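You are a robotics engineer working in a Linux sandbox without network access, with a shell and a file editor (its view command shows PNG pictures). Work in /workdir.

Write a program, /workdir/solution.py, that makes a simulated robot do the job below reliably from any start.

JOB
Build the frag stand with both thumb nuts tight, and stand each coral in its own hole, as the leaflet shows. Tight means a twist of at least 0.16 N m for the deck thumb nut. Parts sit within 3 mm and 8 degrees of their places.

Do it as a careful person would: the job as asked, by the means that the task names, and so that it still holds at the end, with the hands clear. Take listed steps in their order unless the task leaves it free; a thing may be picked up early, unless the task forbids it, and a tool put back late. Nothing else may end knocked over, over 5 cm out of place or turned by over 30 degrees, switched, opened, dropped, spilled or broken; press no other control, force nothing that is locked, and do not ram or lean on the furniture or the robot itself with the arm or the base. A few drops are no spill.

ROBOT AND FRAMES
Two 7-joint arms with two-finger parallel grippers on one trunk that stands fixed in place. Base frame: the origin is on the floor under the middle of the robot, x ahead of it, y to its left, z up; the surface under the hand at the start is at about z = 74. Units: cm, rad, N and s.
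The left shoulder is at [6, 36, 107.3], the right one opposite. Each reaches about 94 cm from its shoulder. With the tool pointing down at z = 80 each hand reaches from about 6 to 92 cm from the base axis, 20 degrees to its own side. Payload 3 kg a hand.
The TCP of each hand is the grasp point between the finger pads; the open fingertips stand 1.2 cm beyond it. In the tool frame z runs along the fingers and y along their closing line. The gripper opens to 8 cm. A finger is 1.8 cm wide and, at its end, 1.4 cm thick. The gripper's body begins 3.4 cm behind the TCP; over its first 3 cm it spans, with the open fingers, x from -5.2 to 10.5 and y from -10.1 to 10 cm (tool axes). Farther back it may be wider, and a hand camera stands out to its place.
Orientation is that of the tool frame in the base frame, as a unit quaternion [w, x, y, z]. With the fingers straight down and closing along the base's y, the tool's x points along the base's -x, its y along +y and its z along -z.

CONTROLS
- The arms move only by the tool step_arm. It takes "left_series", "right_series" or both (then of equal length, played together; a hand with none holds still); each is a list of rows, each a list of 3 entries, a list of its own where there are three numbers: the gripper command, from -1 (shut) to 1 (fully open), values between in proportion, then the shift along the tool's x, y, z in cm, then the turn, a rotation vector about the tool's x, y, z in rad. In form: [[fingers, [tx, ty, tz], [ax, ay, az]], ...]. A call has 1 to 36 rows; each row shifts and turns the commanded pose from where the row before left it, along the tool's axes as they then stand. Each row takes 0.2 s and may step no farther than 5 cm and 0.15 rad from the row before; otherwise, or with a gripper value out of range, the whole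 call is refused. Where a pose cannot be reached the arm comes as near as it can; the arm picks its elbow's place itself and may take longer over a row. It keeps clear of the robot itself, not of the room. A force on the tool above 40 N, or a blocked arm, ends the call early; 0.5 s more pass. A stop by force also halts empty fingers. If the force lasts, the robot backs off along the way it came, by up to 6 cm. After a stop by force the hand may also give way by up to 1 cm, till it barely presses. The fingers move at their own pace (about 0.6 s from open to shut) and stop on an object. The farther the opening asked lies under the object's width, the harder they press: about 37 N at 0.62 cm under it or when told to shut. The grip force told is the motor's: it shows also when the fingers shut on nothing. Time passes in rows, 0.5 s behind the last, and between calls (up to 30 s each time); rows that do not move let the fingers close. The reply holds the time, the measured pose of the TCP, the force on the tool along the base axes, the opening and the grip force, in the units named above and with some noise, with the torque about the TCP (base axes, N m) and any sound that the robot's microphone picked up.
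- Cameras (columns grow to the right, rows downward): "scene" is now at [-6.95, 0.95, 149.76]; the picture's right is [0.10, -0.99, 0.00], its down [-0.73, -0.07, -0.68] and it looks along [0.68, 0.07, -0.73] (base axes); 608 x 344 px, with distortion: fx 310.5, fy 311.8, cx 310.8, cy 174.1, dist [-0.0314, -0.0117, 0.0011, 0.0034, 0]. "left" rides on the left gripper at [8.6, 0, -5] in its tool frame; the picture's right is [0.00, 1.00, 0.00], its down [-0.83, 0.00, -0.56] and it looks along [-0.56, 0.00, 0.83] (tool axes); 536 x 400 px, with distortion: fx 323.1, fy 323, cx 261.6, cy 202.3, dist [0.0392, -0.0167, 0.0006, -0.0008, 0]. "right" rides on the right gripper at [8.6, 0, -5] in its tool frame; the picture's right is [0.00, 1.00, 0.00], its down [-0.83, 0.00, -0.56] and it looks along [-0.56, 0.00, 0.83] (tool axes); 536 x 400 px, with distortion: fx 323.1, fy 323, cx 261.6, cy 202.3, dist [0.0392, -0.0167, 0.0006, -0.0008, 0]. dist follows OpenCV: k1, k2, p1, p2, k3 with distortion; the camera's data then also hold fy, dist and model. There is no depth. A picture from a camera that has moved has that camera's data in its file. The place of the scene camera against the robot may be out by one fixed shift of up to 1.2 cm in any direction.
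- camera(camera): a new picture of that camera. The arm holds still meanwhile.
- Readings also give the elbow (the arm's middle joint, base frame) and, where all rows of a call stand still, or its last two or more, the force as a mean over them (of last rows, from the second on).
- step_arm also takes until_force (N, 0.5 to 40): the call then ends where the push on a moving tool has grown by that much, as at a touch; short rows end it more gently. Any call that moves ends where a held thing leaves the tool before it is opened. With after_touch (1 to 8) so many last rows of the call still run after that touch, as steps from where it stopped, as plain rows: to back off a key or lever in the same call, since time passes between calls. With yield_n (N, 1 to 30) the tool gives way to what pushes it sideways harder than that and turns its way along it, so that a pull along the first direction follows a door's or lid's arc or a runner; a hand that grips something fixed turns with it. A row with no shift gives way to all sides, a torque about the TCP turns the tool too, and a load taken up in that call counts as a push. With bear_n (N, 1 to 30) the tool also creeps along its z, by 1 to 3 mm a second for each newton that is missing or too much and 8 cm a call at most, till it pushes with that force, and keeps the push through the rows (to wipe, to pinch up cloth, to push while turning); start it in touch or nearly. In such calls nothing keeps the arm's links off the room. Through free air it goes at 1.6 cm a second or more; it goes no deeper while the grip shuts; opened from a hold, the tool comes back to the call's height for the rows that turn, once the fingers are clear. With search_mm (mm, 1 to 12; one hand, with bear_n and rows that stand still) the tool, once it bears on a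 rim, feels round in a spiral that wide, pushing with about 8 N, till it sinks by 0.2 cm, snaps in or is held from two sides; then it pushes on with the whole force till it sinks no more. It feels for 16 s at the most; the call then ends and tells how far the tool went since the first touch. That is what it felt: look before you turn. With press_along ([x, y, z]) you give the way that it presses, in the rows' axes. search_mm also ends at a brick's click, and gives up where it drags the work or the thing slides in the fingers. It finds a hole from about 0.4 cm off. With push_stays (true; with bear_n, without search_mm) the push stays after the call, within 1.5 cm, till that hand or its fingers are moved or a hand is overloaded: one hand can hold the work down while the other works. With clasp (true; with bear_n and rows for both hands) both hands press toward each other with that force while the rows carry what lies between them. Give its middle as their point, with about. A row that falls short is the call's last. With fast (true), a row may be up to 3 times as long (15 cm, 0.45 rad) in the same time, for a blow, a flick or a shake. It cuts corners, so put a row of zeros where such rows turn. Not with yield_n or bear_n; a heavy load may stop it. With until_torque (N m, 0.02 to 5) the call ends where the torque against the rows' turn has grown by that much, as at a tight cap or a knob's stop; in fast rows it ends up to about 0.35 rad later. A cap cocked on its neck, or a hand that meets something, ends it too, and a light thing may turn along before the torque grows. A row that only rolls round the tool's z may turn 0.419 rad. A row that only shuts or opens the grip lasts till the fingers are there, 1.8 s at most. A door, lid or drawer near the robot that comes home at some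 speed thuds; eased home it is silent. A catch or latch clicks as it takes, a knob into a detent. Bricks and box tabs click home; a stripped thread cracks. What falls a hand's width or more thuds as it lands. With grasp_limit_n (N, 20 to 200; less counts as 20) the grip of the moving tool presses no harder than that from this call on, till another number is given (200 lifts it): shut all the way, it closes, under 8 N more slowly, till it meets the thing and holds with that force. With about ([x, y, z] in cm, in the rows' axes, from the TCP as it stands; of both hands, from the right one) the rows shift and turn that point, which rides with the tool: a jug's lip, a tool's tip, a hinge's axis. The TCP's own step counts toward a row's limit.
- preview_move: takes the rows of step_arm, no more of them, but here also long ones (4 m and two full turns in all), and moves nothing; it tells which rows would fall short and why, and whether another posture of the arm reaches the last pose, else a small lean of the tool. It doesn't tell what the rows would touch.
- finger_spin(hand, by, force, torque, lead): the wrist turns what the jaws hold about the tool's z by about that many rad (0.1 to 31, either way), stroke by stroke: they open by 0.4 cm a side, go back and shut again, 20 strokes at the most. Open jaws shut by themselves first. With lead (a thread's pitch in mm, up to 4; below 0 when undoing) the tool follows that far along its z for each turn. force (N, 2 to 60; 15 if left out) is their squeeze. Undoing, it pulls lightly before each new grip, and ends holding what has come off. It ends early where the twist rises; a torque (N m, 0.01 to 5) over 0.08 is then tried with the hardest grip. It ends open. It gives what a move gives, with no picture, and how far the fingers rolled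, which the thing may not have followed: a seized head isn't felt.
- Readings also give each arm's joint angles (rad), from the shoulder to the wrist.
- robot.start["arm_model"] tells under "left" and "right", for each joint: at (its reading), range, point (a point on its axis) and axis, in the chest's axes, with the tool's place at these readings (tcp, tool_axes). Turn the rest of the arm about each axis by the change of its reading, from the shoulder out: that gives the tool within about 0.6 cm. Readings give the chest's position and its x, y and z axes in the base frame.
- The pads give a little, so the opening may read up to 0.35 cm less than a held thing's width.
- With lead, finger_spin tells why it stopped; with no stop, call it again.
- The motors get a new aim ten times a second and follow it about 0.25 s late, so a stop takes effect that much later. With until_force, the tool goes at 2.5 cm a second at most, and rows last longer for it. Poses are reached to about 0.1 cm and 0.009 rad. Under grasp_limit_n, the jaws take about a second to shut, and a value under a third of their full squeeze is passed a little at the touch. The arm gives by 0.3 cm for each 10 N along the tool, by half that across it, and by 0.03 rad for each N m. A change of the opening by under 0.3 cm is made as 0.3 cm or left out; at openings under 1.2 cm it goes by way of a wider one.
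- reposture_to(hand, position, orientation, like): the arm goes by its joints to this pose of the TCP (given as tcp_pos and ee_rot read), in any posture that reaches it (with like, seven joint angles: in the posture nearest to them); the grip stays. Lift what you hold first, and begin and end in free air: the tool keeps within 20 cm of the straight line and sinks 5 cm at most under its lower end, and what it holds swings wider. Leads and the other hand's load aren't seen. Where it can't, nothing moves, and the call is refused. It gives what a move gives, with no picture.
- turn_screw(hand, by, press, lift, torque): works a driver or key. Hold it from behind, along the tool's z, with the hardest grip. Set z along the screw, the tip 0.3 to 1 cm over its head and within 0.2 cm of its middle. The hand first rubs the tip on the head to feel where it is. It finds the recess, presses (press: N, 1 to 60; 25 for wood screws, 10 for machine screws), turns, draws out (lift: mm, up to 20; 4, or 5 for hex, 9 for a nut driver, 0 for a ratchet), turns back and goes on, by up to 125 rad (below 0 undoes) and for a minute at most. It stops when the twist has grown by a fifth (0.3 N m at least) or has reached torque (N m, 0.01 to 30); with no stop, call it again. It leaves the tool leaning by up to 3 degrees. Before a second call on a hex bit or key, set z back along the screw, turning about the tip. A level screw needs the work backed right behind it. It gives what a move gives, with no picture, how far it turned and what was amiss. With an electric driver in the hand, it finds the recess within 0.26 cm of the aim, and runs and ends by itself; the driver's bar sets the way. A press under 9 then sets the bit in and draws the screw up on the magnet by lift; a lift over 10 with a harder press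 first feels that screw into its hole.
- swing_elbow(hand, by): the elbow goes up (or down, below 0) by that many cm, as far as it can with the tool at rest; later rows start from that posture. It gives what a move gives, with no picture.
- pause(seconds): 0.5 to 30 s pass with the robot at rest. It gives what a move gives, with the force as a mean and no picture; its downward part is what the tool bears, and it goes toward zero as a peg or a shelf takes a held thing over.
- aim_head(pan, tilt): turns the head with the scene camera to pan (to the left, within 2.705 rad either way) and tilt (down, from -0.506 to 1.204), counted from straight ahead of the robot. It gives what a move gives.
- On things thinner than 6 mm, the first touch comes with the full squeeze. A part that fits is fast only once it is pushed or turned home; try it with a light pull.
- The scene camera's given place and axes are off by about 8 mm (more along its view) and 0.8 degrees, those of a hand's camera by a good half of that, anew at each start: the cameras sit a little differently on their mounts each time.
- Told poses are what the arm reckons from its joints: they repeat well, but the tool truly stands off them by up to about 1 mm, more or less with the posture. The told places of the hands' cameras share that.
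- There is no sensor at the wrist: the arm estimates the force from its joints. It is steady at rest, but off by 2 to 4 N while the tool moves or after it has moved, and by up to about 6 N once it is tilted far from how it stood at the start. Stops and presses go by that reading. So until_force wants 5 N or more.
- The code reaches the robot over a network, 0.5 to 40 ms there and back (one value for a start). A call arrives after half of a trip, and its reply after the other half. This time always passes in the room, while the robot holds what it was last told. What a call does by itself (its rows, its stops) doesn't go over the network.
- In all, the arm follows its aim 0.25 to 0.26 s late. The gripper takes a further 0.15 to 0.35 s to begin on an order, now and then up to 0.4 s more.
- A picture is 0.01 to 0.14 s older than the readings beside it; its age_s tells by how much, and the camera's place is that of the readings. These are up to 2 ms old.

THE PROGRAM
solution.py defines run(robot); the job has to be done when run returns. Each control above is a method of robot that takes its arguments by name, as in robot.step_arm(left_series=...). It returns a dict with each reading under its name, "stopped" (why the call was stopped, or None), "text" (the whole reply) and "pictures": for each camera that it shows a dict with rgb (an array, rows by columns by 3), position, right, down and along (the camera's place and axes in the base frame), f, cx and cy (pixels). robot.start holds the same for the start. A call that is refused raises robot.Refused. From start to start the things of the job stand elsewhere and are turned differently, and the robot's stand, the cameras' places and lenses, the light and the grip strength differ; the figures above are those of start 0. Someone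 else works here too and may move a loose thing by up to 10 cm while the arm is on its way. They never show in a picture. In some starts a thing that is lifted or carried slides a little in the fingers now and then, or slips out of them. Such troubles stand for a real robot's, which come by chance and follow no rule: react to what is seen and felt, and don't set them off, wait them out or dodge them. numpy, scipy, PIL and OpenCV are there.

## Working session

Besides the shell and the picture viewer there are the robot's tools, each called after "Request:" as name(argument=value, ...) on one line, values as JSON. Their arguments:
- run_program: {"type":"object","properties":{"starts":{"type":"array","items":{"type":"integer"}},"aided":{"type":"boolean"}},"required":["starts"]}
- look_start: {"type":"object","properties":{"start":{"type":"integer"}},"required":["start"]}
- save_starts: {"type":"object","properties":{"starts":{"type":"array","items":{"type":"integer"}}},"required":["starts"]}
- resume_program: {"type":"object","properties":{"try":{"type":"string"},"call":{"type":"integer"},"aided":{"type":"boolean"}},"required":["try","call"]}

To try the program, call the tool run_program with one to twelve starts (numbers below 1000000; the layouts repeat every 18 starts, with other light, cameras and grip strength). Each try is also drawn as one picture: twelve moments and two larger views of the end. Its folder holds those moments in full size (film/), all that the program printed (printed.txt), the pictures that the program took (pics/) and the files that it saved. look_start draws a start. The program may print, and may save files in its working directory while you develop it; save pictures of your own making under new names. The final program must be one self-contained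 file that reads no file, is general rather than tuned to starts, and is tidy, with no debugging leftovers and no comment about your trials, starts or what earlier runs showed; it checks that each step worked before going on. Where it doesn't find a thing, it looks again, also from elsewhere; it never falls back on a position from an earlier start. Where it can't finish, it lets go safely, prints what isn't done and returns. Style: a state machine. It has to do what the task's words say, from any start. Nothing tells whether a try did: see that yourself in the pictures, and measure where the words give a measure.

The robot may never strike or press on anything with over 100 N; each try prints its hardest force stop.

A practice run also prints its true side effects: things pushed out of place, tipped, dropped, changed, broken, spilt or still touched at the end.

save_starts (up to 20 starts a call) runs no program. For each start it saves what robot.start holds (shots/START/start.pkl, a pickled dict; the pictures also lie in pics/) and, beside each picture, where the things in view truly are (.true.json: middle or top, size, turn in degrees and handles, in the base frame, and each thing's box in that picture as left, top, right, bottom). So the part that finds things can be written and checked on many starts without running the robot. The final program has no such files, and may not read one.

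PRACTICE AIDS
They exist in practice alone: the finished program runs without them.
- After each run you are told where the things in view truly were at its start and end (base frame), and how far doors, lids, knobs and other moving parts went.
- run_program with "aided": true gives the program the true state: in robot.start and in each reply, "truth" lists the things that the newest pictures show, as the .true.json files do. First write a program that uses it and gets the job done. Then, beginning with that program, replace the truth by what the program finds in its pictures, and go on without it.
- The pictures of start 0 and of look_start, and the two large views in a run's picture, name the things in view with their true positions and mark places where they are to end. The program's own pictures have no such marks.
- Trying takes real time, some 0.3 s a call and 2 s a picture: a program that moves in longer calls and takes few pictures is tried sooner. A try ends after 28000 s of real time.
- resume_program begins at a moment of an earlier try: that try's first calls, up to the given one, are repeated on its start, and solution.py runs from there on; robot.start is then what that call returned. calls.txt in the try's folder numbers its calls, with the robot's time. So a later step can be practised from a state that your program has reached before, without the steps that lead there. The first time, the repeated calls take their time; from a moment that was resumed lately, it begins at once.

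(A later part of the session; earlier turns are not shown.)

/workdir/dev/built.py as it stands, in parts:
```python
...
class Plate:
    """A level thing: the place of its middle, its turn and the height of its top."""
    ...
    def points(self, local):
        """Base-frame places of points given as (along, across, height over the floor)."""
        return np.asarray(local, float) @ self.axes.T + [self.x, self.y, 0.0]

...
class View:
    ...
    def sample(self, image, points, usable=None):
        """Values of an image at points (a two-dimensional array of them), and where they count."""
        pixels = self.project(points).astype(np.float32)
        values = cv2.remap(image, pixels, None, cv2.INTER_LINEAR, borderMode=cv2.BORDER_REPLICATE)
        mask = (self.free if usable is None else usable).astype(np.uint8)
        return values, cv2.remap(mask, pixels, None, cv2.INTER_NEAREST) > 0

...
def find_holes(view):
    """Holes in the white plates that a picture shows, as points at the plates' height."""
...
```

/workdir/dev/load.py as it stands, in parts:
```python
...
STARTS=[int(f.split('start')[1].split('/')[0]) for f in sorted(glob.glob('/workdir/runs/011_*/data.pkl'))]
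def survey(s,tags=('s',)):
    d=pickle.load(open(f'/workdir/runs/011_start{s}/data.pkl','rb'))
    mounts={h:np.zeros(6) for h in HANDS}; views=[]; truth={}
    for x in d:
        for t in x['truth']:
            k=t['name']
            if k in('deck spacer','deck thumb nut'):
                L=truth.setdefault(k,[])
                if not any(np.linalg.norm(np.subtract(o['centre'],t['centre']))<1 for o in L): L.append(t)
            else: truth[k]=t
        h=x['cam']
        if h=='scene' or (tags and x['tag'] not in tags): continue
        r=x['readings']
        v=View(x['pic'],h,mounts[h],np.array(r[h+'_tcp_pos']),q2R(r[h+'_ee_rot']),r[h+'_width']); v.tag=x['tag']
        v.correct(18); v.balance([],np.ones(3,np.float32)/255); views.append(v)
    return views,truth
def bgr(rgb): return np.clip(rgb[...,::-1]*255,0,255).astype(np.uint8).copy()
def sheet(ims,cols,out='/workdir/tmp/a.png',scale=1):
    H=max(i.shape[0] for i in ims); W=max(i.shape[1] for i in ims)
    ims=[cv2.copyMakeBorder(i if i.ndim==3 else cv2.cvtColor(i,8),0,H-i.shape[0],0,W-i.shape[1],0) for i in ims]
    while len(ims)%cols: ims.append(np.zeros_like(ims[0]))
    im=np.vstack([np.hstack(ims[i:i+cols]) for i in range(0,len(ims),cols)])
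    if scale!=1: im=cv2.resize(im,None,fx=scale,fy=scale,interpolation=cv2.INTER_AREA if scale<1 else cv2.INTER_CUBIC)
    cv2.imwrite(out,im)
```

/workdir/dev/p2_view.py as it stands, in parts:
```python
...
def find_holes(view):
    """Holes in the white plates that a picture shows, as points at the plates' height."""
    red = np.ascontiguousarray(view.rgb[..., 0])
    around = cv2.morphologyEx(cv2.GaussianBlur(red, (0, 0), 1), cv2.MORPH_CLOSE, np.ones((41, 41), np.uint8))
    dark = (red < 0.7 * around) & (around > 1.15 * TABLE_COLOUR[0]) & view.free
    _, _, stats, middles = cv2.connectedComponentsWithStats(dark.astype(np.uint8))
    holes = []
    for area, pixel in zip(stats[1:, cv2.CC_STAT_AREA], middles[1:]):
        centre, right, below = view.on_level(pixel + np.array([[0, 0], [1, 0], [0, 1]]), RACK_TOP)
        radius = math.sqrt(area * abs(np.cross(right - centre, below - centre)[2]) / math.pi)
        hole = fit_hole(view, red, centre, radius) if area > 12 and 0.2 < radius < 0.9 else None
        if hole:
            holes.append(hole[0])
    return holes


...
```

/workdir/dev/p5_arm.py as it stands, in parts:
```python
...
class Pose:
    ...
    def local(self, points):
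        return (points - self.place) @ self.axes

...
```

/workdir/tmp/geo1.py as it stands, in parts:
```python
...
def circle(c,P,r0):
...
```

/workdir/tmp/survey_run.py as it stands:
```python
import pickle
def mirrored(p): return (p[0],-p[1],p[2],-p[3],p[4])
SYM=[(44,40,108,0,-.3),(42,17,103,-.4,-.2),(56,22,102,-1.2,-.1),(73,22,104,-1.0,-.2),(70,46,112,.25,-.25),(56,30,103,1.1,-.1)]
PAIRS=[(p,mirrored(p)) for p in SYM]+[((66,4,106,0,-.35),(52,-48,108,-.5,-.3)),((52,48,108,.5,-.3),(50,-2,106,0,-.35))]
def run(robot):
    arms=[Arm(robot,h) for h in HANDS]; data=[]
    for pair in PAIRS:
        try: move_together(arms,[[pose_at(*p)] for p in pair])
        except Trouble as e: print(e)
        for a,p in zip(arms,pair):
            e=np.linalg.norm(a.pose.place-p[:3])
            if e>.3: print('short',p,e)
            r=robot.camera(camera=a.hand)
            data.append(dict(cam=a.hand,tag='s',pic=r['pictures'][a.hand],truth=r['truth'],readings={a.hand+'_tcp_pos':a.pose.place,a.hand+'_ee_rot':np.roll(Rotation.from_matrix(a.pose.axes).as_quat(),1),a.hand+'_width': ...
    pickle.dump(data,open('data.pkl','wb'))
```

Request:
run_program(starts=[54,55,56,57,58,59,60,61,62,63,64,65], aided=true)

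```text
start 54: the program ran to its end; ended at 23 s after 24 calls; force stops 0; side effects: none; picture: runs/016_start54/film.png
truly, at the start (base frame, cm): frag stand base middle [68.7, 6.7, 78.3], turned -66.0 degrees; upper deck middle [51.5, 2.1, 76.2], turned -87.0 degrees; deck spacer middle [55.2, 42.7, 76.0], turned -155.0 degrees; deck spacer middle [46.5, -1.0, 76.0], turned 99.0 degrees; purple branch coral middle [83.6, -20.2, 77.3], turned -142.0 degrees; green branch coral middle [64.2, -14.4, 77.3], turned 150.0 degrees; pink branch coral middle [78.8, 31.0, 77.3], turned -120.0 degrees; blue branch coral middle [58.5, -37.1, 77.3], turned -151.0 degrees; yellow branch coral middle [51.4, -16.9, 77.3], turned -61.0 degrees; red dome coral middle [52.1, 22.2, 76.2], turned -117.0 degrees; green polyp coral middle [72.8, -13.3, 76.1], turned -105.0 degrees; teal dome coral middle [48.2, 27.9, 76.2], turned 101.0 degrees; orange polyp coral middle [53.8, 28.0, 76.1], turned -169.0 degrees; yellow dome coral middle [50.9, -22.4, 76.2], turned 19.0 degrees; purple polyp coral middle [81.1, 39.4, 76.1], turned -93.0 degrees; deck thumb nut middle [78.4, 44.8, 74.8], turned 36.0 degrees
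truly, at the end (base frame, cm): frag stand base middle [68.7, 6.7, 78.3], turned -66.0 degrees; upper deck middle [51.5, 2.1, 76.2], turned -87.0 degrees; deck spacer middle [55.2, 42.7, 76.0], turned -155.0 degrees; deck spacer middle [46.5, -1.0, 76.0], turned 99.0 degrees; purple branch coral middle [83.6, -20.2, 77.3], turned -142.0 degrees; green branch coral middle [64.2, -14.4, 77.3], turned 150.0 degrees; pink branch coral middle [78.8, 31.0, 77.3], turned -120.0 degrees; blue branch coral middle [58.5, -37.1, 77.3], turned -151.0 degrees; yellow branch coral middle [51.4, -16.9, 77.3], turned -61.0 degrees; red dome coral middle [52.1, 22.2, 76.2], turned -117.0 degrees; green polyp coral middle [72.8, -13.3, 76.1], turned -105.0 degrees; teal dome coral middle [48.2, 27.9, 76.2], turned 101.0 degrees; orange polyp coral middle [53.8, 28.0, 76.1], turned -169.0 degrees; yellow dome coral middle [50.9, -22.4, 76.2], turned 19.0 degrees; purple polyp coral middle [81.1, 39.4, 76.1], turned -93.0 degrees; deck thumb nut middle [78.4, 44.8, 74.8], turned 36.0 degrees

start 55: the program ran to its end; ended at 20 s after 24 calls; force stops 0; side effects: none; picture: runs/016_start55/film.png
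truly, at the start (base frame, cm): frag stand base middle [55.3, -9.8, 78.3], turned -74.0 degrees; upper deck middle [41.1, -12.1, 76.2], turned -80.0 degrees; deck spacer middle [70.9, 3.3, 76.0], turned 119.0 degrees; deck spacer middle [48.1, -38.3, 76.0], turned -4.0 degrees; purple branch coral middle [44.1, -45.9, 77.3], turned -97.0 degrees; green branch coral middle [71.8, -33.6, 77.3], turned -129.0 degrees; pink branch coral middle [41.6, 13.0, 77.3], turned -8.0 degrees; blue branch coral middle [51.3, -46.0, 77.3], turned 84.0 degrees; yellow branch coral middle [42.2, -36.4, 77.3], turned -83.0 degrees; red dome coral middle [39.0, 7.4, 76.2], turned 31.0 degrees; green polyp coral middle [69.8, -23.1, 76.1], turned 97.0 degrees; teal dome coral middle [39.5, 24.4, 76.2], turned 23.0 degrees; orange polyp coral middle [68.7, 10.3, 76.1], turned 81.0 degrees; yellow dome coral middle [57.0, -45.2, 76.2], turned 72.0 degrees; purple polyp coral middle [50.8, 34.2, 76.1], turned 163.0 degrees; deck thumb nut middle [62.4, 9.7, 74.8], turned 1.0 degrees
truly, at the end (base frame, cm): frag stand base middle [55.3, -9.8, 78.3], turned -74.0 degrees; upper deck middle [41.1, -12.1, 76.2], turned -80.0 degrees; deck spacer middle [70.9, 3.3, 76.0], turned 119.0 degrees; deck spacer middle [48.1, -38.3, 76.0], turned -4.0 degrees; purple branch coral middle [44.1, -45.9, 77.3], turned -97.0 degrees; green branch coral middle [71.8, -33.6, 77.3], turned -129.0 degrees; pink branch coral middle [41.6, 13.0, 77.3], turned -8.0 degrees; blue branch coral middle [51.3, -46.0, 77.3], turned 84.0 degrees; yellow branch coral middle [42.2, -36.4, 77.3], turned -83.0 degrees; red dome coral middle [39.0, 7.4, 76.2], turned 31.0 degrees; green polyp coral middle [69.8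, -23.1, 76.1], turned 97.0 degrees; teal dome coral middle [39.5, 24.4, 76.2], turned 23.0 degrees; orange polyp coral middle [68.7, 10.3, 76.1], turned 81.0 degrees; yellow dome coral middle [57.0, -45.2, 76.2], turned 72.0 degrees; purple polyp coral middle [50.8, 34.2, 76.1], turned 163.0 degrees; deck thumb nut middle [62.4, 9.7, 74.8], turned 1.0 degrees

start 56: the program ran to its end; ended at 20 s after 24 calls; force stops 0; side effects: none; picture: runs/016_start56/film.png
truly, at the start (base frame, cm): frag stand base middle [69.0, -5.6, 78.3], turned -96.0 degrees; upper deck middle [53.9, -5.9, 76.2], turned -97.0 degrees; deck spacer middle [60.3, -1.8, 76.0], turned -13.0 degrees; deck spacer middle [57.7, -23.2, 76.0], turned -38.0 degrees; purple branch coral middle [80.6, -7.6, 77.3], turned 36.0 degrees; green branch coral middle [81.9, -37.4, 77.3], turned 36.0 degrees; pink branch coral middle [83.3, -0.1, 77.3], turned -109.0 degrees; blue branch coral middle [51.5, -47.4, 77.3], turned 46.0 degrees; yellow branch coral middle [65.4, -26.4, 77.3], turned -80.0 degrees; red dome coral middle [57.9, 16.6, 76.2], turned 157.0 degrees; green polyp coral middle [46.1, -33.3, 76.1], turned 10.0 degrees; teal dome coral middle [83.9, 13.1, 76.2], turned -117.0 degrees; orange polyp coral middle [65.9, 32.1, 76.1], turned 90.0 degrees; yellow dome coral middle [78.3, -23.5, 76.2], turned -87.0 degrees; purple polyp coral middle [48.7, -1.5, 76.1], turned 89.0 degrees; deck thumb nut middle [59.7, 27.1, 74.8], turned 136.0 degrees
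truly, at the end (base frame, cm): frag stand base middle [69.0, -5.6, 78.3], turned -96.0 degrees; upper deck middle [53.9, -5.9, 76.2], turned -97.0 degrees; deck spacer middle [60.3, -1.8, 76.0], turned -13.0 degrees; deck spacer middle [57.7, -23.2, 76.0], turned -38.0 degrees; purple branch coral middle [80.6, -7.6, 77.3], turned 36.0 degrees; green branch coral middle [81.9, -37.4, 77.3], turned 36.0 degrees; pink branch coral middle [83.3, -0.1, 77.3], turned -109.0 degrees; blue branch coral middle [51.5, -47.4, 77.3], turned 46.0 degrees; yellow branch coral middle [65.4, -26.4, 77.3], turned -80.0 degrees; red dome coral middle [57.9, 16.6, 76.2], turned 157.0 degrees; green polyp coral middle [46.1, -33.3, 76.1], turned 10.0 degrees; teal dome coral middle [83.9, 13.1, 76.2], turned -117.0 degrees; orange polyp coral middle [65.9, 32.1, 76.1], turned 90.0 degrees; yellow dome coral middle [78.3, -23.5, 76.2], turned -87.0 degrees; purple polyp coral middle [48.7, -1.5, 76.1], turned 89.0 degrees; deck thumb nut middle [59.7, 27.1, 74.8], turned 136.0 degrees

start 57: the program ran to its end; ended at 23 s after 24 calls; force stops 0; side effects: none; picture: runs/016_start57/film.png
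truly, at the start (base frame, cm): frag stand base middle [60.3, 2.9, 78.3], turned -88.0 degrees; upper deck middle [49.9, 4.5, 76.2], turned -88.0 degrees; deck spacer middle [79.4, 21.2, 76.0], turned 97.0 degrees; deck spacer middle [44.0, 1.9, 76.0], turned 140.0 degrees; purple branch coral middle [48.9, -21.5, 77.3], turned 136.0 degrees; green branch coral middle [71.3, -6.9, 77.3], turned 33.0 degrees; pink branch coral middle [66.0, 42.0, 77.3], turned -143.0 degrees; blue branch coral middle [78.3, -1.3, 77.3], turned -112.0 degrees; yellow branch coral middle [79.2, -25.7, 77.3], turned 42.0 degrees; red dome coral middle [50.8, 27.3, 76.2], turned 179.0 degrees; green polyp coral middle [79.6, -7.7, 76.1], turned -48.0 degrees; teal dome coral middle [70.8, 5.9, 76.2], turned -67.0 degrees; orange polyp coral middle [43.6, 18.0, 76.1], turned -7.0 degrees; yellow dome coral middle [58.4, -32.9, 76.2], turned -81.0 degrees; purple polyp coral middle [86.7, 36.2, 76.1], turned 21.0 degrees; deck thumb nut middle [51.4, 33.8, 74.8], turned 118.0 degrees
truly, at the end (base frame, cm): frag stand base middle [60.3, 2.9, 78.3], turned -88.0 degrees; upper deck middle [49.9, 4.5, 76.2], turned -88.0 degrees; deck spacer middle [79.4, 21.2, 76.0], turned 97.0 degrees; deck spacer middle [44.0, 1.9, 76.0], turned 140.0 degrees; purple branch coral middle [48.9, -21.5, 77.3], turned 136.0 degrees; green branch coral middle [71.3, -6.9, 77.3], turned 33.0 degrees; pink branch coral middle [66.0, 42.0, 77.3], turned -143.0 degrees; blue branch coral middle [78.3, -1.3, 77.3], turned -112.0 degrees; yellow branch coral middle [79.2, -25.7, 77.3], turned 42.0 degrees; red dome coral middle [50.8, 27.3, 76.2], turned 179.0 degrees; green polyp coral middle [79.6, -7.7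, 76.1], turned -48.0 degrees; teal dome coral middle [70.8, 5.9, 76.2], turned -67.0 degrees; orange polyp coral middle [43.6, 18.0, 76.1], turned -7.0 degrees; yellow dome coral middle [58.4, -32.9, 76.2], turned -81.0 degrees; purple polyp coral middle [86.7, 36.2, 76.1], turned 21.0 degrees; deck thumb nut middle [51.4, 33.8, 74.8], turned 118.0 degrees

start 58: the program ran to its end; ended at 19 s after 24 calls; force stops 0; side effects: none; picture: runs/016_start58/film.png
truly, at the start (base frame, cm): frag stand base middle [68.7, -2.8, 78.3], turned -86.0 degrees; upper deck middle [51.1, -5.4, 76.2], turned -88.0 degrees; deck spacer middle [48.3, 33.3, 76.0], turned -106.0 degrees; deck spacer middle [56.8, -33.4, 76.0], turned 77.0 degrees; purple branch coral middle [57.2, -38.2, 77.3], turned 76.0 degrees; green branch coral middle [86.0, -39.2, 77.3], turned 135.0 degrees; pink branch coral middle [54.8, 27.2, 77.3], turned -95.0 degrees; blue branch coral middle [74.4, -21.0, 77.3], turned -63.0 degrees; yellow branch coral middle [80.7, -10.6, 77.3], turned 41.0 degrees; red dome coral middle [79.8, 26.3, 76.2], turned -135.0 degrees; green polyp coral middle [86.8, -26.5, 76.1], turned 120.0 degrees; teal dome coral middle [75.7, 34.0, 76.2], turned -47.0 degrees; orange polyp coral middle [57.6, 12.1, 76.1], turned 51.0 degrees; yellow dome coral middle [55.2, -24.4, 76.2], turned 75.0 degrees; purple polyp coral middle [81.4, 12.2, 76.1], turned 141.0 degrees; deck thumb nut middle [62.4, 38.9, 74.8], turned -60.0 degrees
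truly, at the end (base frame, cm): frag stand base middle [68.7, -2.8, 78.3], turned -86.0 degrees; upper deck middle [51.1, -5.4, 76.2], turned -88.0 degrees; deck spacer middle [48.3, 33.3, 76.0], turned -106.0 degrees; deck spacer middle [56.8, -33.4, 76.0], turned 77.0 degrees; purple branch coral middle [57.2, -38.2, 77.3], turned 76.0 degrees; green branch coral middle [86.0, -39.2, 77.3], turned 135.0 degrees; pink branch coral middle [54.8, 27.2, 77.3], turned -95.0 degrees; blue branch coral middle [74.4, -21.0, 77.3], turned -63.0 degrees; yellow branch coral middle [80.7, -10.6, 77.3], turned 41.0 degrees; red dome coral middle [79.8, 26.3, 76.2], turned -135.0 degrees; green polyp coral middle [86.8, -26.5, 76.1], turned 120.0 degrees; teal dome coral middle [75.7, 34.0, 76.2], turned -47.0 degrees; orange polyp coral middle [57.6, 12.1, 76.1], turned 51.0 degrees; yellow dome coral middle [55.2, -24.4, 76.2], turned 75.0 degrees; purple polyp coral middle [81.4, 12.2, 76.1], turned 141.0 degrees; deck thumb nut middle [62.4, 38.9, 74.8], turned -60.0 degrees

start 59: the program ran to its end; ended at 20 s after 24 calls; force stops 0; side effects: none; picture: runs/016_start59/film.png
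truly, at the start (base frame, cm): frag stand base middle [53.6, 3.0, 78.3], turned -88.0 degrees; upper deck middle [41.1, -5.1, 76.2], turned -86.0 degrees; deck spacer middle [43.2, 28.6, 76.0], turned 126.0 degrees; deck spacer middle [69.0, -3.8, 76.0], turned -179.0 degrees; purple branch coral middle [59.2, -36.2, 77.3], turned 127.0 degrees; green branch coral middle [69.0, -23.7, 77.3], turned 101.0 degrees; pink branch coral middle [68.2, 37.3, 77.3], turned -150.0 degrees; blue branch coral middle [66.1, -16.4, 77.3], turned 131.0 degrees; yellow branch coral middle [42.1, -29.7, 77.3], turned -133.0 degrees; red dome coral middle [65.8, 1.5, 76.2], turned 175.0 degrees; green polyp coral middle [71.1, -40.4, 76.1], turned -15.0 degrees; teal dome coral middle [70.0, 10.5, 76.2], turned -55.0 degrees; orange polyp coral middle [40.6, 23.0, 76.1], turned 99.0 degrees; yellow dome coral middle [71.5, -10.9, 76.2], turned -173.0 degrees; purple polyp coral middle [45.4, 38.3, 76.1], turned -80.0 degrees; deck thumb nut middle [74.3, 29.2, 74.8], turned -58.0 degrees
truly, at the end (base frame, cm): frag stand base middle [53.6, 3.0, 78.3], turned -88.0 degrees; upper deck middle [41.1, -5.1, 76.2], turned -86.0 degrees; deck spacer middle [43.2, 28.6, 76.0], turned 126.0 degrees; deck spacer middle [69.0, -3.8, 76.0], turned -179.0 degrees; purple branch coral middle [59.2, -36.2, 77.3], turned 127.0 degrees; green branch coral middle [69.0, -23.7, 77.3], turned 101.0 degrees; pink branch coral middle [68.2, 37.3, 77.3], turned -150.0 degrees; blue branch coral middle [66.1, -16.4, 77.3], turned 131.0 degrees; yellow branch coral middle [42.1, -29.7, 77.3], turned -133.0 degrees; red dome coral middle [65.8, 1.5, 76.2], turned 175.0 degrees; green polyp coral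 middle [71.1, -40.4, 76.1], turned -15.0 degrees; teal dome coral middle [70.0, 10.5, 76.2], turned -55.0 degrees; orange polyp coral middle [40.6, 23.0, 76.1], turned 99.0 degrees; yellow dome coral middle [71.5, -10.9, 76.2], turned -173.0 degrees; purple polyp coral middle [45.4, 38.3, 76.1], turned -80.0 degrees; deck thumb nut middle [74.3, 29.2, 74.8], turned -58.0 degrees

start 60: the program ran to its end; ended at 20 s after 24 calls; force stops 0; side effects: none; picture: runs/016_start60/film.png
truly, at the start (base frame, cm): frag stand base middle [67.4, -4.1, 78.3], turned -94.0 degrees; upper deck middle [50.4, 2.0, 76.2], turned -90.0 degrees; deck spacer middle [58.1, 3.6, 76.0], turned 56.0 degrees; deck spacer middle [58.2, -42.5, 76.0], turned 75.0 degrees; purple branch coral middle [53.4, -32.4, 77.3], turned 91.0 degrees; green branch coral middle [79.0, -12.1, 77.3], turned -127.0 degrees; pink branch coral middle [81.0, 8.8, 77.3], turned -107.0 degrees; blue branch coral middle [53.4, -22.7, 77.3], turned 99.0 degrees; yellow branch coral middle [65.1, -22.2, 77.3], turned 89.0 degrees; red dome coral middle [80.4, 17.4, 76.2], turned -115.0 degrees; green polyp coral middle [78.4, -22.2, 76.1], turned -75.0 degrees; teal dome coral middle [84.2, 23.1, 76.2], turned -83.0 degrees; orange polyp coral middle [63.7, 34.6, 76.1], turned -125.0 degrees; yellow dome coral middle [80.1, -32.4, 76.2], turned 125.0 degrees; purple polyp coral middle [73.4, 13.9, 76.1], turned -81.0 degrees; deck thumb nut middle [54.3, 30.5, 74.8], turned -118.0 degrees
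truly, at the end (base frame, cm): frag stand base middle [67.4, -4.1, 78.3], turned -94.0 degrees; upper deck middle [50.4, 2.0, 76.2], turned -90.0 degrees; deck spacer middle [58.1, 3.6, 76.0], turned 56.0 degrees; deck spacer middle [58.2, -42.5, 76.0], turned 75.0 degrees; purple branch coral middle [53.4, -32.4, 77.3], turned 91.0 degrees; green branch coral middle [79.0, -12.1, 77.3], turned -127.0 degrees; pink branch coral middle [81.0, 8.8, 77.3], turned -107.0 degrees; blue branch coral middle [53.4, -22.7, 77.3], turned 99.0 degrees; yellow branch coral middle [65.1, -22.2, 77.3], turned 89.0 degrees; red dome coral middle [80.4, 17.4, 76.2], turned -115.0 degrees; green polyp coral middle [78.4, -22.2, 76.1], turned -75.0 degrees; teal dome coral middle [84.2, 23.1, 76.2], turned -83.0 degrees; orange polyp coral middle [63.7, 34.6, 76.1], turned -125.0 degrees; yellow dome coral middle [80.1, -32.4, 76.2], turned 125.0 degrees; purple polyp coral middle [73.4, 13.9, 76.1], turned -81.0 degrees; deck thumb nut middle [54.3, 30.5, 74.8], turned -118.0 degrees

start 61: the program ran to its end; ended at 18 s after 24 calls; force stops 0; side effects: none; picture: runs/016_start61/film.png
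truly, at the start (base frame, cm): frag stand base middle [66.4, -15.5, 78.3], turned -94.0 degrees; upper deck middle [50.6, -18.8, 76.2], turned -96.0 degrees; deck spacer middle [47.2, 15.6, 76.0], turned -48.0 degrees; deck spacer middle [58.4, -59.0, 76.0], turned -5.0 degrees; purple branch coral middle [49.5, -41.3, 77.3], turned 81.0 degrees; green branch coral middle [50.3, -55.4, 77.3], turned 50.0 degrees; pink branch coral middle [53.7, 2.0, 77.3], turned 112.0 degrees; blue branch coral middle [74.6, -31.0, 77.3], turned 79.0 degrees; yellow branch coral middle [54.3, -49.2, 77.3], turned -7.0 degrees; red dome coral middle [65.3, 3.3, 76.2], turned 2.0 degrees; green polyp coral middle [67.9, -51.6, 76.1], turned 74.0 degrees; teal dome coral middle [54.2, 14.2, 76.2], turned -130.0 degrees; orange polyp coral middle [51.5, 23.9, 76.1], turned -72.0 degrees; yellow dome coral middle [76.5, -47.5, 76.2], turned -54.0 degrees; purple polyp coral middle [81.6, -2.5, 76.1], turned 67.0 degrees; deck thumb nut middle [65.9, 25.0, 74.8], turned -37.0 degrees
truly, at the end (base frame, cm): frag stand base middle [66.4, -15.5, 78.3], turned -94.0 degrees; upper deck middle [50.6, -18.8, 76.2], turned -96.0 degrees; deck spacer middle [47.2, 15.6, 76.0], turned -48.0 degrees; deck spacer middle [58.4, -59.0, 76.0], turned -5.0 degrees; purple branch coral middle [49.5, -41.3, 77.3], turned 81.0 degrees; green branch coral middle [50.3, -55.4, 77.3], turned 50.0 degrees; pink branch coral middle [53.7, 2.0, 77.3], turned 112.0 degrees; blue branch coral middle [74.6, -31.0, 77.3], turned 79.0 degrees; yellow branch coral middle [54.3, -49.2, 77.3], turned -7.0 degrees; red dome coral middle [65.3, 3.3, 76.2], turned 2.0 degrees; green polyp coral middle [67.9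, -51.6, 76.1], turned 74.0 degrees; teal dome coral middle [54.2, 14.2, 76.2], turned -130.0 degrees; orange polyp coral middle [51.5, 23.9, 76.1], turned -72.0 degrees; yellow dome coral middle [76.5, -47.5, 76.2], turned -54.0 degrees; purple polyp coral middle [81.6, -2.5, 76.1], turned 67.0 degrees; deck thumb nut middle [65.9, 25.0, 74.8], turned -37.0 degrees

start 62: the program ran to its end; ended at 18 s after 24 calls; force stops 0; side effects: none; picture: runs/016_start62/film.png
truly, at the start (base frame, cm): frag stand base middle [66.1, -1.8, 78.3], turned -89.0 degrees; upper deck middle [54.3, -5.1, 76.2], turned -86.0 degrees; deck spacer middle [46.7, 15.8, 76.0], turned -143.0 degrees; deck spacer middle [55.8, -41.9, 76.0], turned -100.0 degrees; purple branch coral middle [46.3, -22.0, 77.3], turned 120.0 degrees; green branch coral middle [53.1, -31.0, 77.3], turned 167.0 degrees; pink branch coral middle [53.3, 29.5, 77.3], turned 47.0 degrees; blue branch coral middle [77.5, -14.5, 77.3], turned -173.0 degrees; yellow branch coral middle [52.3, -25.1, 77.3], turned 56.0 degrees; red dome coral middle [67.2, 15.0, 75.5], turned -132.0 degrees; green polyp coral middle [64.0, -38.9, 76.1], turned -39.0 degrees; teal dome coral middle [76.5, 33.6, 76.2], turned 31.0 degrees; orange polyp coral middle [76.4, -0.4, 76.1], turned 93.0 degrees; yellow dome coral middle [46.9, -15.7, 76.2], turned -1.0 degrees; purple polyp coral middle [68.5, 40.0, 76.1], turned -64.0 degrees; deck thumb nut middle [47.5, 33.7, 74.8], turned 116.0 degrees
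truly, at the end (base frame, cm): frag stand base middle [66.1, -1.8, 78.3], turned -89.0 degrees; upper deck middle [54.3, -5.1, 76.2], turned -86.0 degrees; deck spacer middle [46.7, 15.8, 76.0], turned -143.0 degrees; deck spacer middle [55.8, -41.9, 76.0], turned -100.0 degrees; purple branch coral middle [46.3, -22.0, 77.3], turned 120.0 degrees; green branch coral middle [53.1, -31.0, 77.3], turned 167.0 degrees; pink branch coral middle [53.3, 29.5, 77.3], turned 47.0 degrees; blue branch coral middle [77.5, -14.5, 77.3], turned -173.0 degrees; yellow branch coral middle [52.3, -25.1, 77.3], turned 56.0 degrees; red dome coral middle [67.2, 15.0, 75.5], turned -132.0 degrees; green polyp coral middle [64.0, -38.9, 76.1], turned -39.0 degrees; teal dome coral middle [76.5, 33.6, 76.2], turned 31.0 degrees; orange polyp coral middle [76.4, -0.4, 76.1], turned 93.0 degrees; yellow dome coral middle [46.9, -15.7, 76.2], turned -1.0 degrees; purple polyp coral middle [68.5, 40.0, 76.1], turned -64.0 degrees; deck thumb nut middle [47.5, 33.7, 74.8], turned 116.0 degrees

start 63: the program ran to its end; ended at 20 s after 24 calls; force stops 0; side effects: none; picture: runs/016_start63/film.png
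truly, at the start (base frame, cm): frag stand base middle [61.5, 11.7, 78.3], turned -85.0 degrees; upper deck middle [49.6, 10.6, 76.2], turned -84.0 degrees; deck spacer middle [78.4, 6.2, 76.0], turned -155.0 degrees; deck spacer middle [44.5, 7.2, 76.0], turned -5.0 degrees; purple branch coral middle [47.3, -19.1, 77.3], turned 20.0 degrees; green branch coral middle [73.1, 7.6, 77.3], turned -69.0 degrees; pink branch coral middle [76.3, 27.5, 77.3], turned 46.0 degrees; blue branch coral middle [74.6, -4.5, 77.3], turned -15.0 degrees; yellow branch coral middle [70.6, -25.0, 77.3], turned 72.0 degrees; red dome coral middle [48.7, 38.7, 76.2], turned -105.0 degrees; green polyp coral middle [54.5, -14.4, 76.1], turned -121.0 degrees; teal dome coral middle [79.6, 16.3, 76.2], turned 77.0 degrees; orange polyp coral middle [49.3, 47.0, 76.1], turned 25.0 degrees; yellow dome coral middle [92.0, -15.3, 76.2], turned -57.0 degrees; purple polyp coral middle [57.4, 52.5, 76.1], turned 83.0 degrees; deck thumb nut middle [42.4, 29.2, 74.8], turned 110.0 degrees
truly, at the end (base frame, cm): frag stand base middle [61.5, 11.7, 78.3], turned -85.0 degrees; upper deck middle [49.6, 10.6, 76.2], turned -84.0 degrees; deck spacer middle [78.4, 6.2, 76.0], turned -155.0 degrees; deck spacer middle [44.5, 7.2, 76.0], turned -5.0 degrees; purple branch coral middle [47.3, -19.1, 77.3], turned 20.0 degrees; green branch coral middle [73.1, 7.6, 77.3], turned -69.0 degrees; pink branch coral middle [76.3, 27.5, 77.3], turned 46.0 degrees; blue branch coral middle [74.6, -4.5, 77.3], turned -15.0 degrees; yellow branch coral middle [70.6, -25.0, 77.3], turned 72.0 degrees; red dome coral middle [48.7, 38.7, 76.2], turned -105.0 degrees; green polyp coral middle [54.5, -14.4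, 76.1], turned -121.0 degrees; teal dome coral middle [79.6, 16.3, 76.2], turned 77.0 degrees; orange polyp coral middle [49.3, 47.0, 76.1], turned 25.0 degrees; yellow dome coral middle [92.0, -15.3, 76.2], turned -57.0 degrees; purple polyp coral middle [57.4, 52.5, 76.1], turned 83.0 degrees; deck thumb nut middle [42.4, 29.2, 74.8], turned 110.0 degrees

start 64: the program ran to its end; ended at 19 s after 24 calls; force stops 0; side effects: none; picture: runs/016_start64/film.png
truly, at the start (base frame, cm): frag stand base middle [56.4, -3.0, 78.3], turned -93.0 degrees; upper deck middle [44.2, -3.8, 76.2], turned -92.0 degrees; deck spacer middle [37.4, 1.5, 76.0], turned 159.0 degrees; deck spacer middle [69.9, -17.9, 76.0], turned -138.0 degrees; purple branch coral middle [67.9, -39.5, 77.3], turned -91.0 degrees; green branch coral middle [66.7, -0.2, 77.3], turned -53.0 degrees; pink branch coral middle [74.4, 0.4, 77.3], turned -156.0 degrees; blue branch coral middle [62.7, -21.3, 77.3], turned -2.0 degrees; yellow branch coral middle [47.6, -40.4, 77.3], turned 57.0 degrees; red dome coral middle [65.9, 35.0, 76.2], turned 113.0 degrees; green polyp coral middle [69.9, -12.0, 76.1], turned 35.0 degrees; teal dome coral middle [44.8, 17.4, 76.2], turned -170.0 degrees; orange polyp coral middle [47.1, 34.5, 76.1], turned -141.0 degrees; yellow dome coral middle [40.5, -30.0, 76.2], turned -30.0 degrees; purple polyp coral middle [59.7, 13.9, 75.5], turned 28.0 degrees; deck thumb nut middle [44.4, 24.3, 74.8], turned 5.0 degrees
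truly, at the end (base frame, cm): frag stand base middle [56.4, -3.0, 78.3], turned -93.0 degrees; upper deck middle [44.2, -3.8, 76.2], turned -92.0 degrees; deck spacer middle [37.4, 1.5, 76.0], turned 159.0 degrees; deck spacer middle [69.9, -17.9, 76.0], turned -138.0 degrees; purple branch coral middle [67.9, -39.5, 77.3], turned -91.0 degrees; green branch coral middle [66.7, -0.2, 77.3], turned -53.0 degrees; pink branch coral middle [74.4, 0.4, 77.3], turned -156.0 degrees; blue branch coral middle [62.7, -21.3, 77.3], turned -2.0 degrees; yellow branch coral middle [47.6, -40.4, 77.3], turned 57.0 degrees; red dome coral middle [65.9, 35.0, 76.2], turned 113.0 degrees; green polyp coral middle [69.9, -12.0, 76.1], turned 35.0 degrees; teal dome coral middle [44.8, 17.4, 76.2], turned -170.0 degrees; orange polyp coral middle [47.1, 34.5, 76.1], turned -141.0 degrees; yellow dome coral middle [40.5, -30.0, 76.2], turned -30.0 degrees; purple polyp coral middle [59.7, 13.9, 75.5], turned 28.0 degrees; deck thumb nut middle [44.4, 24.3, 74.8], turned 5.0 degrees

start 65: the program ran to its end; ended at 20 s after 24 calls; force stops 0; side effects: none; picture: runs/016_start65/film.png
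truly, at the start (base frame, cm): frag stand base middle [56.8, -11.8, 78.3], turned -94.0 degrees; upper deck middle [42.7, -18.5, 76.2], turned -91.0 degrees; deck spacer middle [43.9, 14.6, 76.0], turned -41.0 degrees; deck spacer middle [64.5, -53.2, 76.0], turned -178.0 degrees; purple branch coral middle [40.8, -37.4, 77.3], turned -100.0 degrees; green branch coral middle [74.8, -19.3, 77.3], turned 78.0 degrees; pink branch coral middle [74.9, -9.8, 77.3], turned 6.0 degrees; blue branch coral middle [73.5, -40.3, 77.3], turned -85.0 degrees; yellow branch coral middle [44.7, -50.0, 77.3], turned -83.0 degrees; red dome coral middle [73.3, 6.0, 76.2], turned 121.0 degrees; green polyp coral middle [67.2, -25.5, 76.1], turned 75.0 degrees; teal dome coral middle [69.9, -14.5, 76.2], turned -87.0 degrees; orange polyp coral middle [47.4, 25.6, 76.1], turned -149.0 degrees; yellow dome coral middle [71.9, -53.7, 76.2], turned 21.0 degrees; purple polyp coral middle [46.9, 3.1, 76.1], turned -94.0 degrees; deck thumb nut middle [76.4, 23.3, 74.8], turned 161.0 degrees
truly, at the end (base frame, cm): frag stand base middle [56.8, -11.8, 78.3], turned -94.0 degrees; upper deck middle [42.7, -18.5, 76.2], turned -91.0 degrees; deck spacer middle [43.9, 14.6, 76.0], turned -41.0 degrees; deck spacer middle [64.5, -53.2, 76.0], turned -178.0 degrees; purple branch coral middle [40.8, -37.4, 77.3], turned -100.0 degrees; green branch coral middle [74.8, -19.3, 77.3], turned 78.0 degrees; pink branch coral middle [74.9, -9.8, 77.3], turned 6.0 degrees; blue branch coral middle [73.5, -40.3, 77.3], turned -85.0 degrees; yellow branch coral middle [44.7, -50.0, 77.3], turned -83.0 degrees; red dome coral middle [73.3, 6.0, 76.2], turned 121.0 degrees; green polyp coral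 middle [67.2, -25.5, 76.1], turned 75.0 degrees; teal dome coral middle [69.9, -14.5, 76.2], turned -87.0 degrees; orange polyp coral middle [47.4, 25.6, 76.1], turned -149.0 degrees; yellow dome coral middle [71.9, -53.7, 76.2], turned 21.0 degrees; purple polyp coral middle [46.9, 3.1, 76.1], turned -94.0 degrees; deck thumb nut middle [76.4, 23.3, 74.8], turned 161.0 degrees
```

```bash
cd /workdir
sed -i "s#^STARTS=.*#FILES={int(f.split('start')[1].split('/')[0]):f for f in sorted(glob.glob('/workdir/runs/01[16]_*/data.pkl'))}\nSTARTS=[s for s in FILES if s>=54]+[48,49,50,51,53]#; s#d=pickle.load(open(f'/workdir/runs/011_start{s}/data.pkl','rb'))#d=pickle.load(open(FILES[s],'rb'))#" dev/load.py
cat > tmp/t2.py <<'EOF'
import sys; sys.path.insert(0,'/workdir/dev')
from load import *
ims=[]
for s in STARTS[:12]:
    views,truth=survey(s); td=truth['upper deck']; deck=Plate(*td['centre'][:2],np.radians(td['yaw']),76.6)
    for v in views[2:4]+views[-1:]:
        H=find_holes(v)
        u,w=np.meshgrid(np.arange(-16,16,.055),np.arange(-2.5,2.5,.055)); P=deck.points(np.stack([u,w,u*0+76.6],-1))
        a,seen=v.sample(v.rgb,P); im=bgr(a); im[~seen]=0
        for h in H:
            l=deck.local(h); cv2.circle(im,(int((l[0]+16)/.055),int((l[1]+2.5)/.055)),3,(0,0,255),-1)
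        ims.append(im)
sheet(ims,3)
EOF
python3 tmp/t2.py
```

```text
(no output)
```

View /workdir/tmp/a.png

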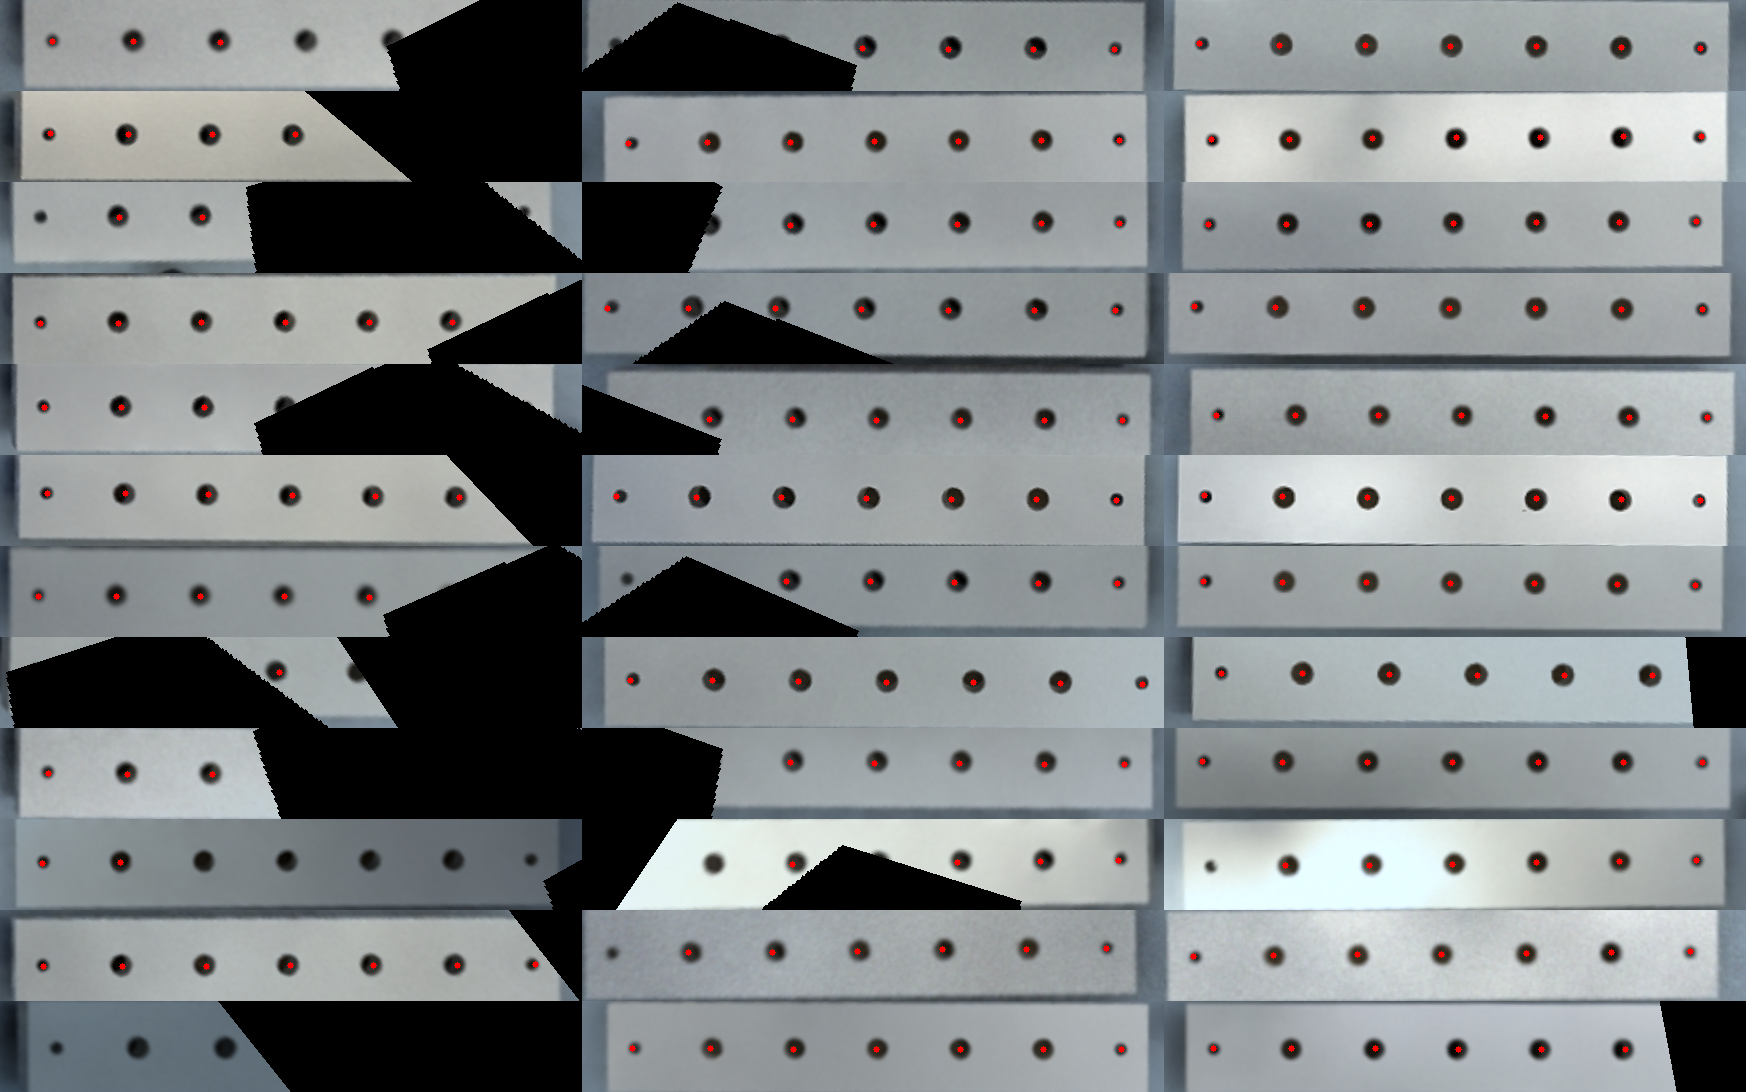

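```bash
cd /workdir && sed -i 's/around > 1.15 \* TABLE_COLOUR\[0\]/around > TABLE_COLOUR[0]/' dev/p2_view.py && python3 tmp/t1.py && cat > tmp/t2.py <<'EOF'
import sys; sys.path.insert(0,'/workdir/dev')
from load import *
ims=[]
for s in (63,65):
    views,truth=survey(s)
    ims+=[bgr(v.rgb)[::-1,::-1] for v in views[:12]]
sheet(ims,6,scale=.55)
EOF
python3 tmp/t2.py
```

```text
54 0.3s 109 rms 0.24 max 0.7 2 deck err [0.06 0.01] 0.3 [-0.06 -0.05  1.   -5.96 15.62 -6.24] [-0.22  0.06  0.59  1.46  1.37  1.72]
55 0.3s 101 rms 0.31 max 1.1 2 deck err [0.04 0.01] 0.2 [ 0.23 -0.13 -0.4  -5.14  4.03  0.93] [ 0.07 -0.03 -0.29  0.71  3.4  -9.15]
56 0.3s 117 rms 0.25 max 0.7 2 deck err [ 0.09 -0.05] 0.1 [-0.06  0.57 -0.09  0.46 -3.27 -9.64] [ 0.06  0.35 -0.31  0.47 -5.13 -6.8 ]
57 0.3s 119 rms 0.27 max 0.8 2 deck err [ 0.04 -0.07] -0.1 [-0.53  0.15 -0.22  2.75  3.14 -0.93] [-0.01  0.35  1.14 -3.44 -5.06  5.69]
58 0.3s 120 rms 0.16 max 0.5 2 deck err [ 0.02 -0.04] 0.3 [ 0.13  0.18 -0.35  1.38 -5.   -2.47] [ 0.27 -0.36 -0.27 -1.1   2.01 -1.21]
59 0.3s 117 rms 0.4 max 1.4 2 deck err [-0.09 -0.06] 0.4 [ 0.1   0.43 -0.14  3.78 -0.87  3.14] [-0.25  0.54  0.39 16.67  1.4   0.79]
60 0.3s 114 rms 0.21 max 0.7 2 deck err [0.04 0.06] 0.2 [-0.43  0.02 -0.04  1.08  0.29 -2.32] [  0.3    0.34  -0.06  -4.96 -12.73   4.52]
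61 0.2s 96 rms 0.22 max 0.7 2 deck err [-0.01 -0.01] 0.4 [ 0.13  0.34 -0.67 -2.68 -1.21  0.5 ] [ 0.36  0.09  1.44 -9.83  1.33 -0.93]
62 0.3s 129 rms 0.58 max 2.3 2 deck err [ 0.03 -0.12] -0.0 [-0.02 -0.05  0.19 -5.79  2.81  7.29] [-0.25  0.45  0.54 -6.69  4.53  4.4 ]
63 0.2s 90 rms 0.17 max 0.5 2 deck err [-0.06 -0.06] -0.4 [-0.33 -0.01 -0.17 -7.33  4.17  3.17] [-0.09 -0.17 -0.52 -7.12 -3.08 -5.55]
64 0.3s 102 rms 0.41 max 1.4 2 deck err [ 0.03 -0.05] -0.5 [ -0.04   0.02   0.05   5.65 -11.32   3.55] [-0.91 -0.    0.27  0.12  4.17 -0.11]
65 0.2s 83 rms 0.18 max 0.5 2 deck err [ 0.07 -0.08] -0.1 [-0.2   0.17  0.96  4.71  3.65 -1.46] [ 0.13 -0.24 -0.36 -9.52 -0.18  4.18]
48 0.2s 67 rms 0.33 max 1.2 2 deck err [-0.08 -0.07] -0.2 [-0.27  0.26  0.56 -8.09 -3.91  2.77] [ -0.15   0.25  -0.24 -11.54   2.66   1.78]
49 0.2s 67 rms 0.11 max 0.3 2 deck err [ 0.06 -0.01] 0.1 [-0.33 -0.02 -0.63 -1.36 -5.42 -4.53] [-0.32  0.12  0.37 -7.86 -8.04  3.15]
50 0.2s 60 rms 0.17 max 0.5 2 deck err [-0.13 -0.02] 0.0 [-0.04  0.05 -0.83 -2.93  6.82  7.83] [-0.2  -0.11  0.97 -3.96 11.92  8.  ]
51 0.1s 71 rms 0.2 max 0.7 2 deck err [ 0.   -0.04] -0.4 [-0.23  0.5   0.55  7.72  5.22 -4.37] [-0.45 -0.03 -0.19 -4.44  1.55  0.78]
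53 0.2s 61 rms 0.12 max 0.4 2 deck err [0.06 0.01] -0.0 [ 0.22  0.06 -0.33 -3.18  9.3   2.01] [-0.03  0.33  0.31 -4.85 -0.99  0.21]
(76.4, -5.8, -3.0) 33 [-5.797, -3.001, 76.388] [0.01 0.01 0.02]
(76.4, -5.8, 3.0) 34 [-5.8, 3.0, 76.396] [0.01 0.01 0.03]
(76.4, 0.0, -3.0) 34 [0.002, -3.006, 76.398] [0.01 0.01 0.03]
(76.4, 0.0, 3.0) 34 [-0.003, 2.999, 76.403] [0.01 0.01 0.02]
(76.4, 5.8, -3.0) 33 [5.8, -3.003, 76.391] [0.01 0.01 0.03]
(76.4, 5.8, 3.0) 34 [5.795, 2.997, 76.397] [0.02 0.01 0.03]
(76.6, -13.5, 0.0) 13 [-13.504, -0.0, 76.592] [0.02 0.01 0.03]
(76.6, -9.2, 0.0) 12 [-9.203, 0.0, 76.612] [0.01 0.01 0.03]
(76.6, -4.6, 0.0) 12 [-4.598, 0.0, 76.622] [0.01 0.01 0.03]
(76.6, 0.0, 0.0) 12 [-0.0, 0.0, 76.615] [0.01 0.01 0.03]
(76.6, 4.6, 0.0) 12 [4.596, 0.0, 76.602] [0.01 0.   0.03]
(76.6, 9.2, 0.0) 13 [9.2, -0.001, 76.611] [0.01 0.01 0.02]
(76.6, 13.5, 0.0) 13 [13.501, 0.001, 76.602] [0.01 0.01 0.02]
```

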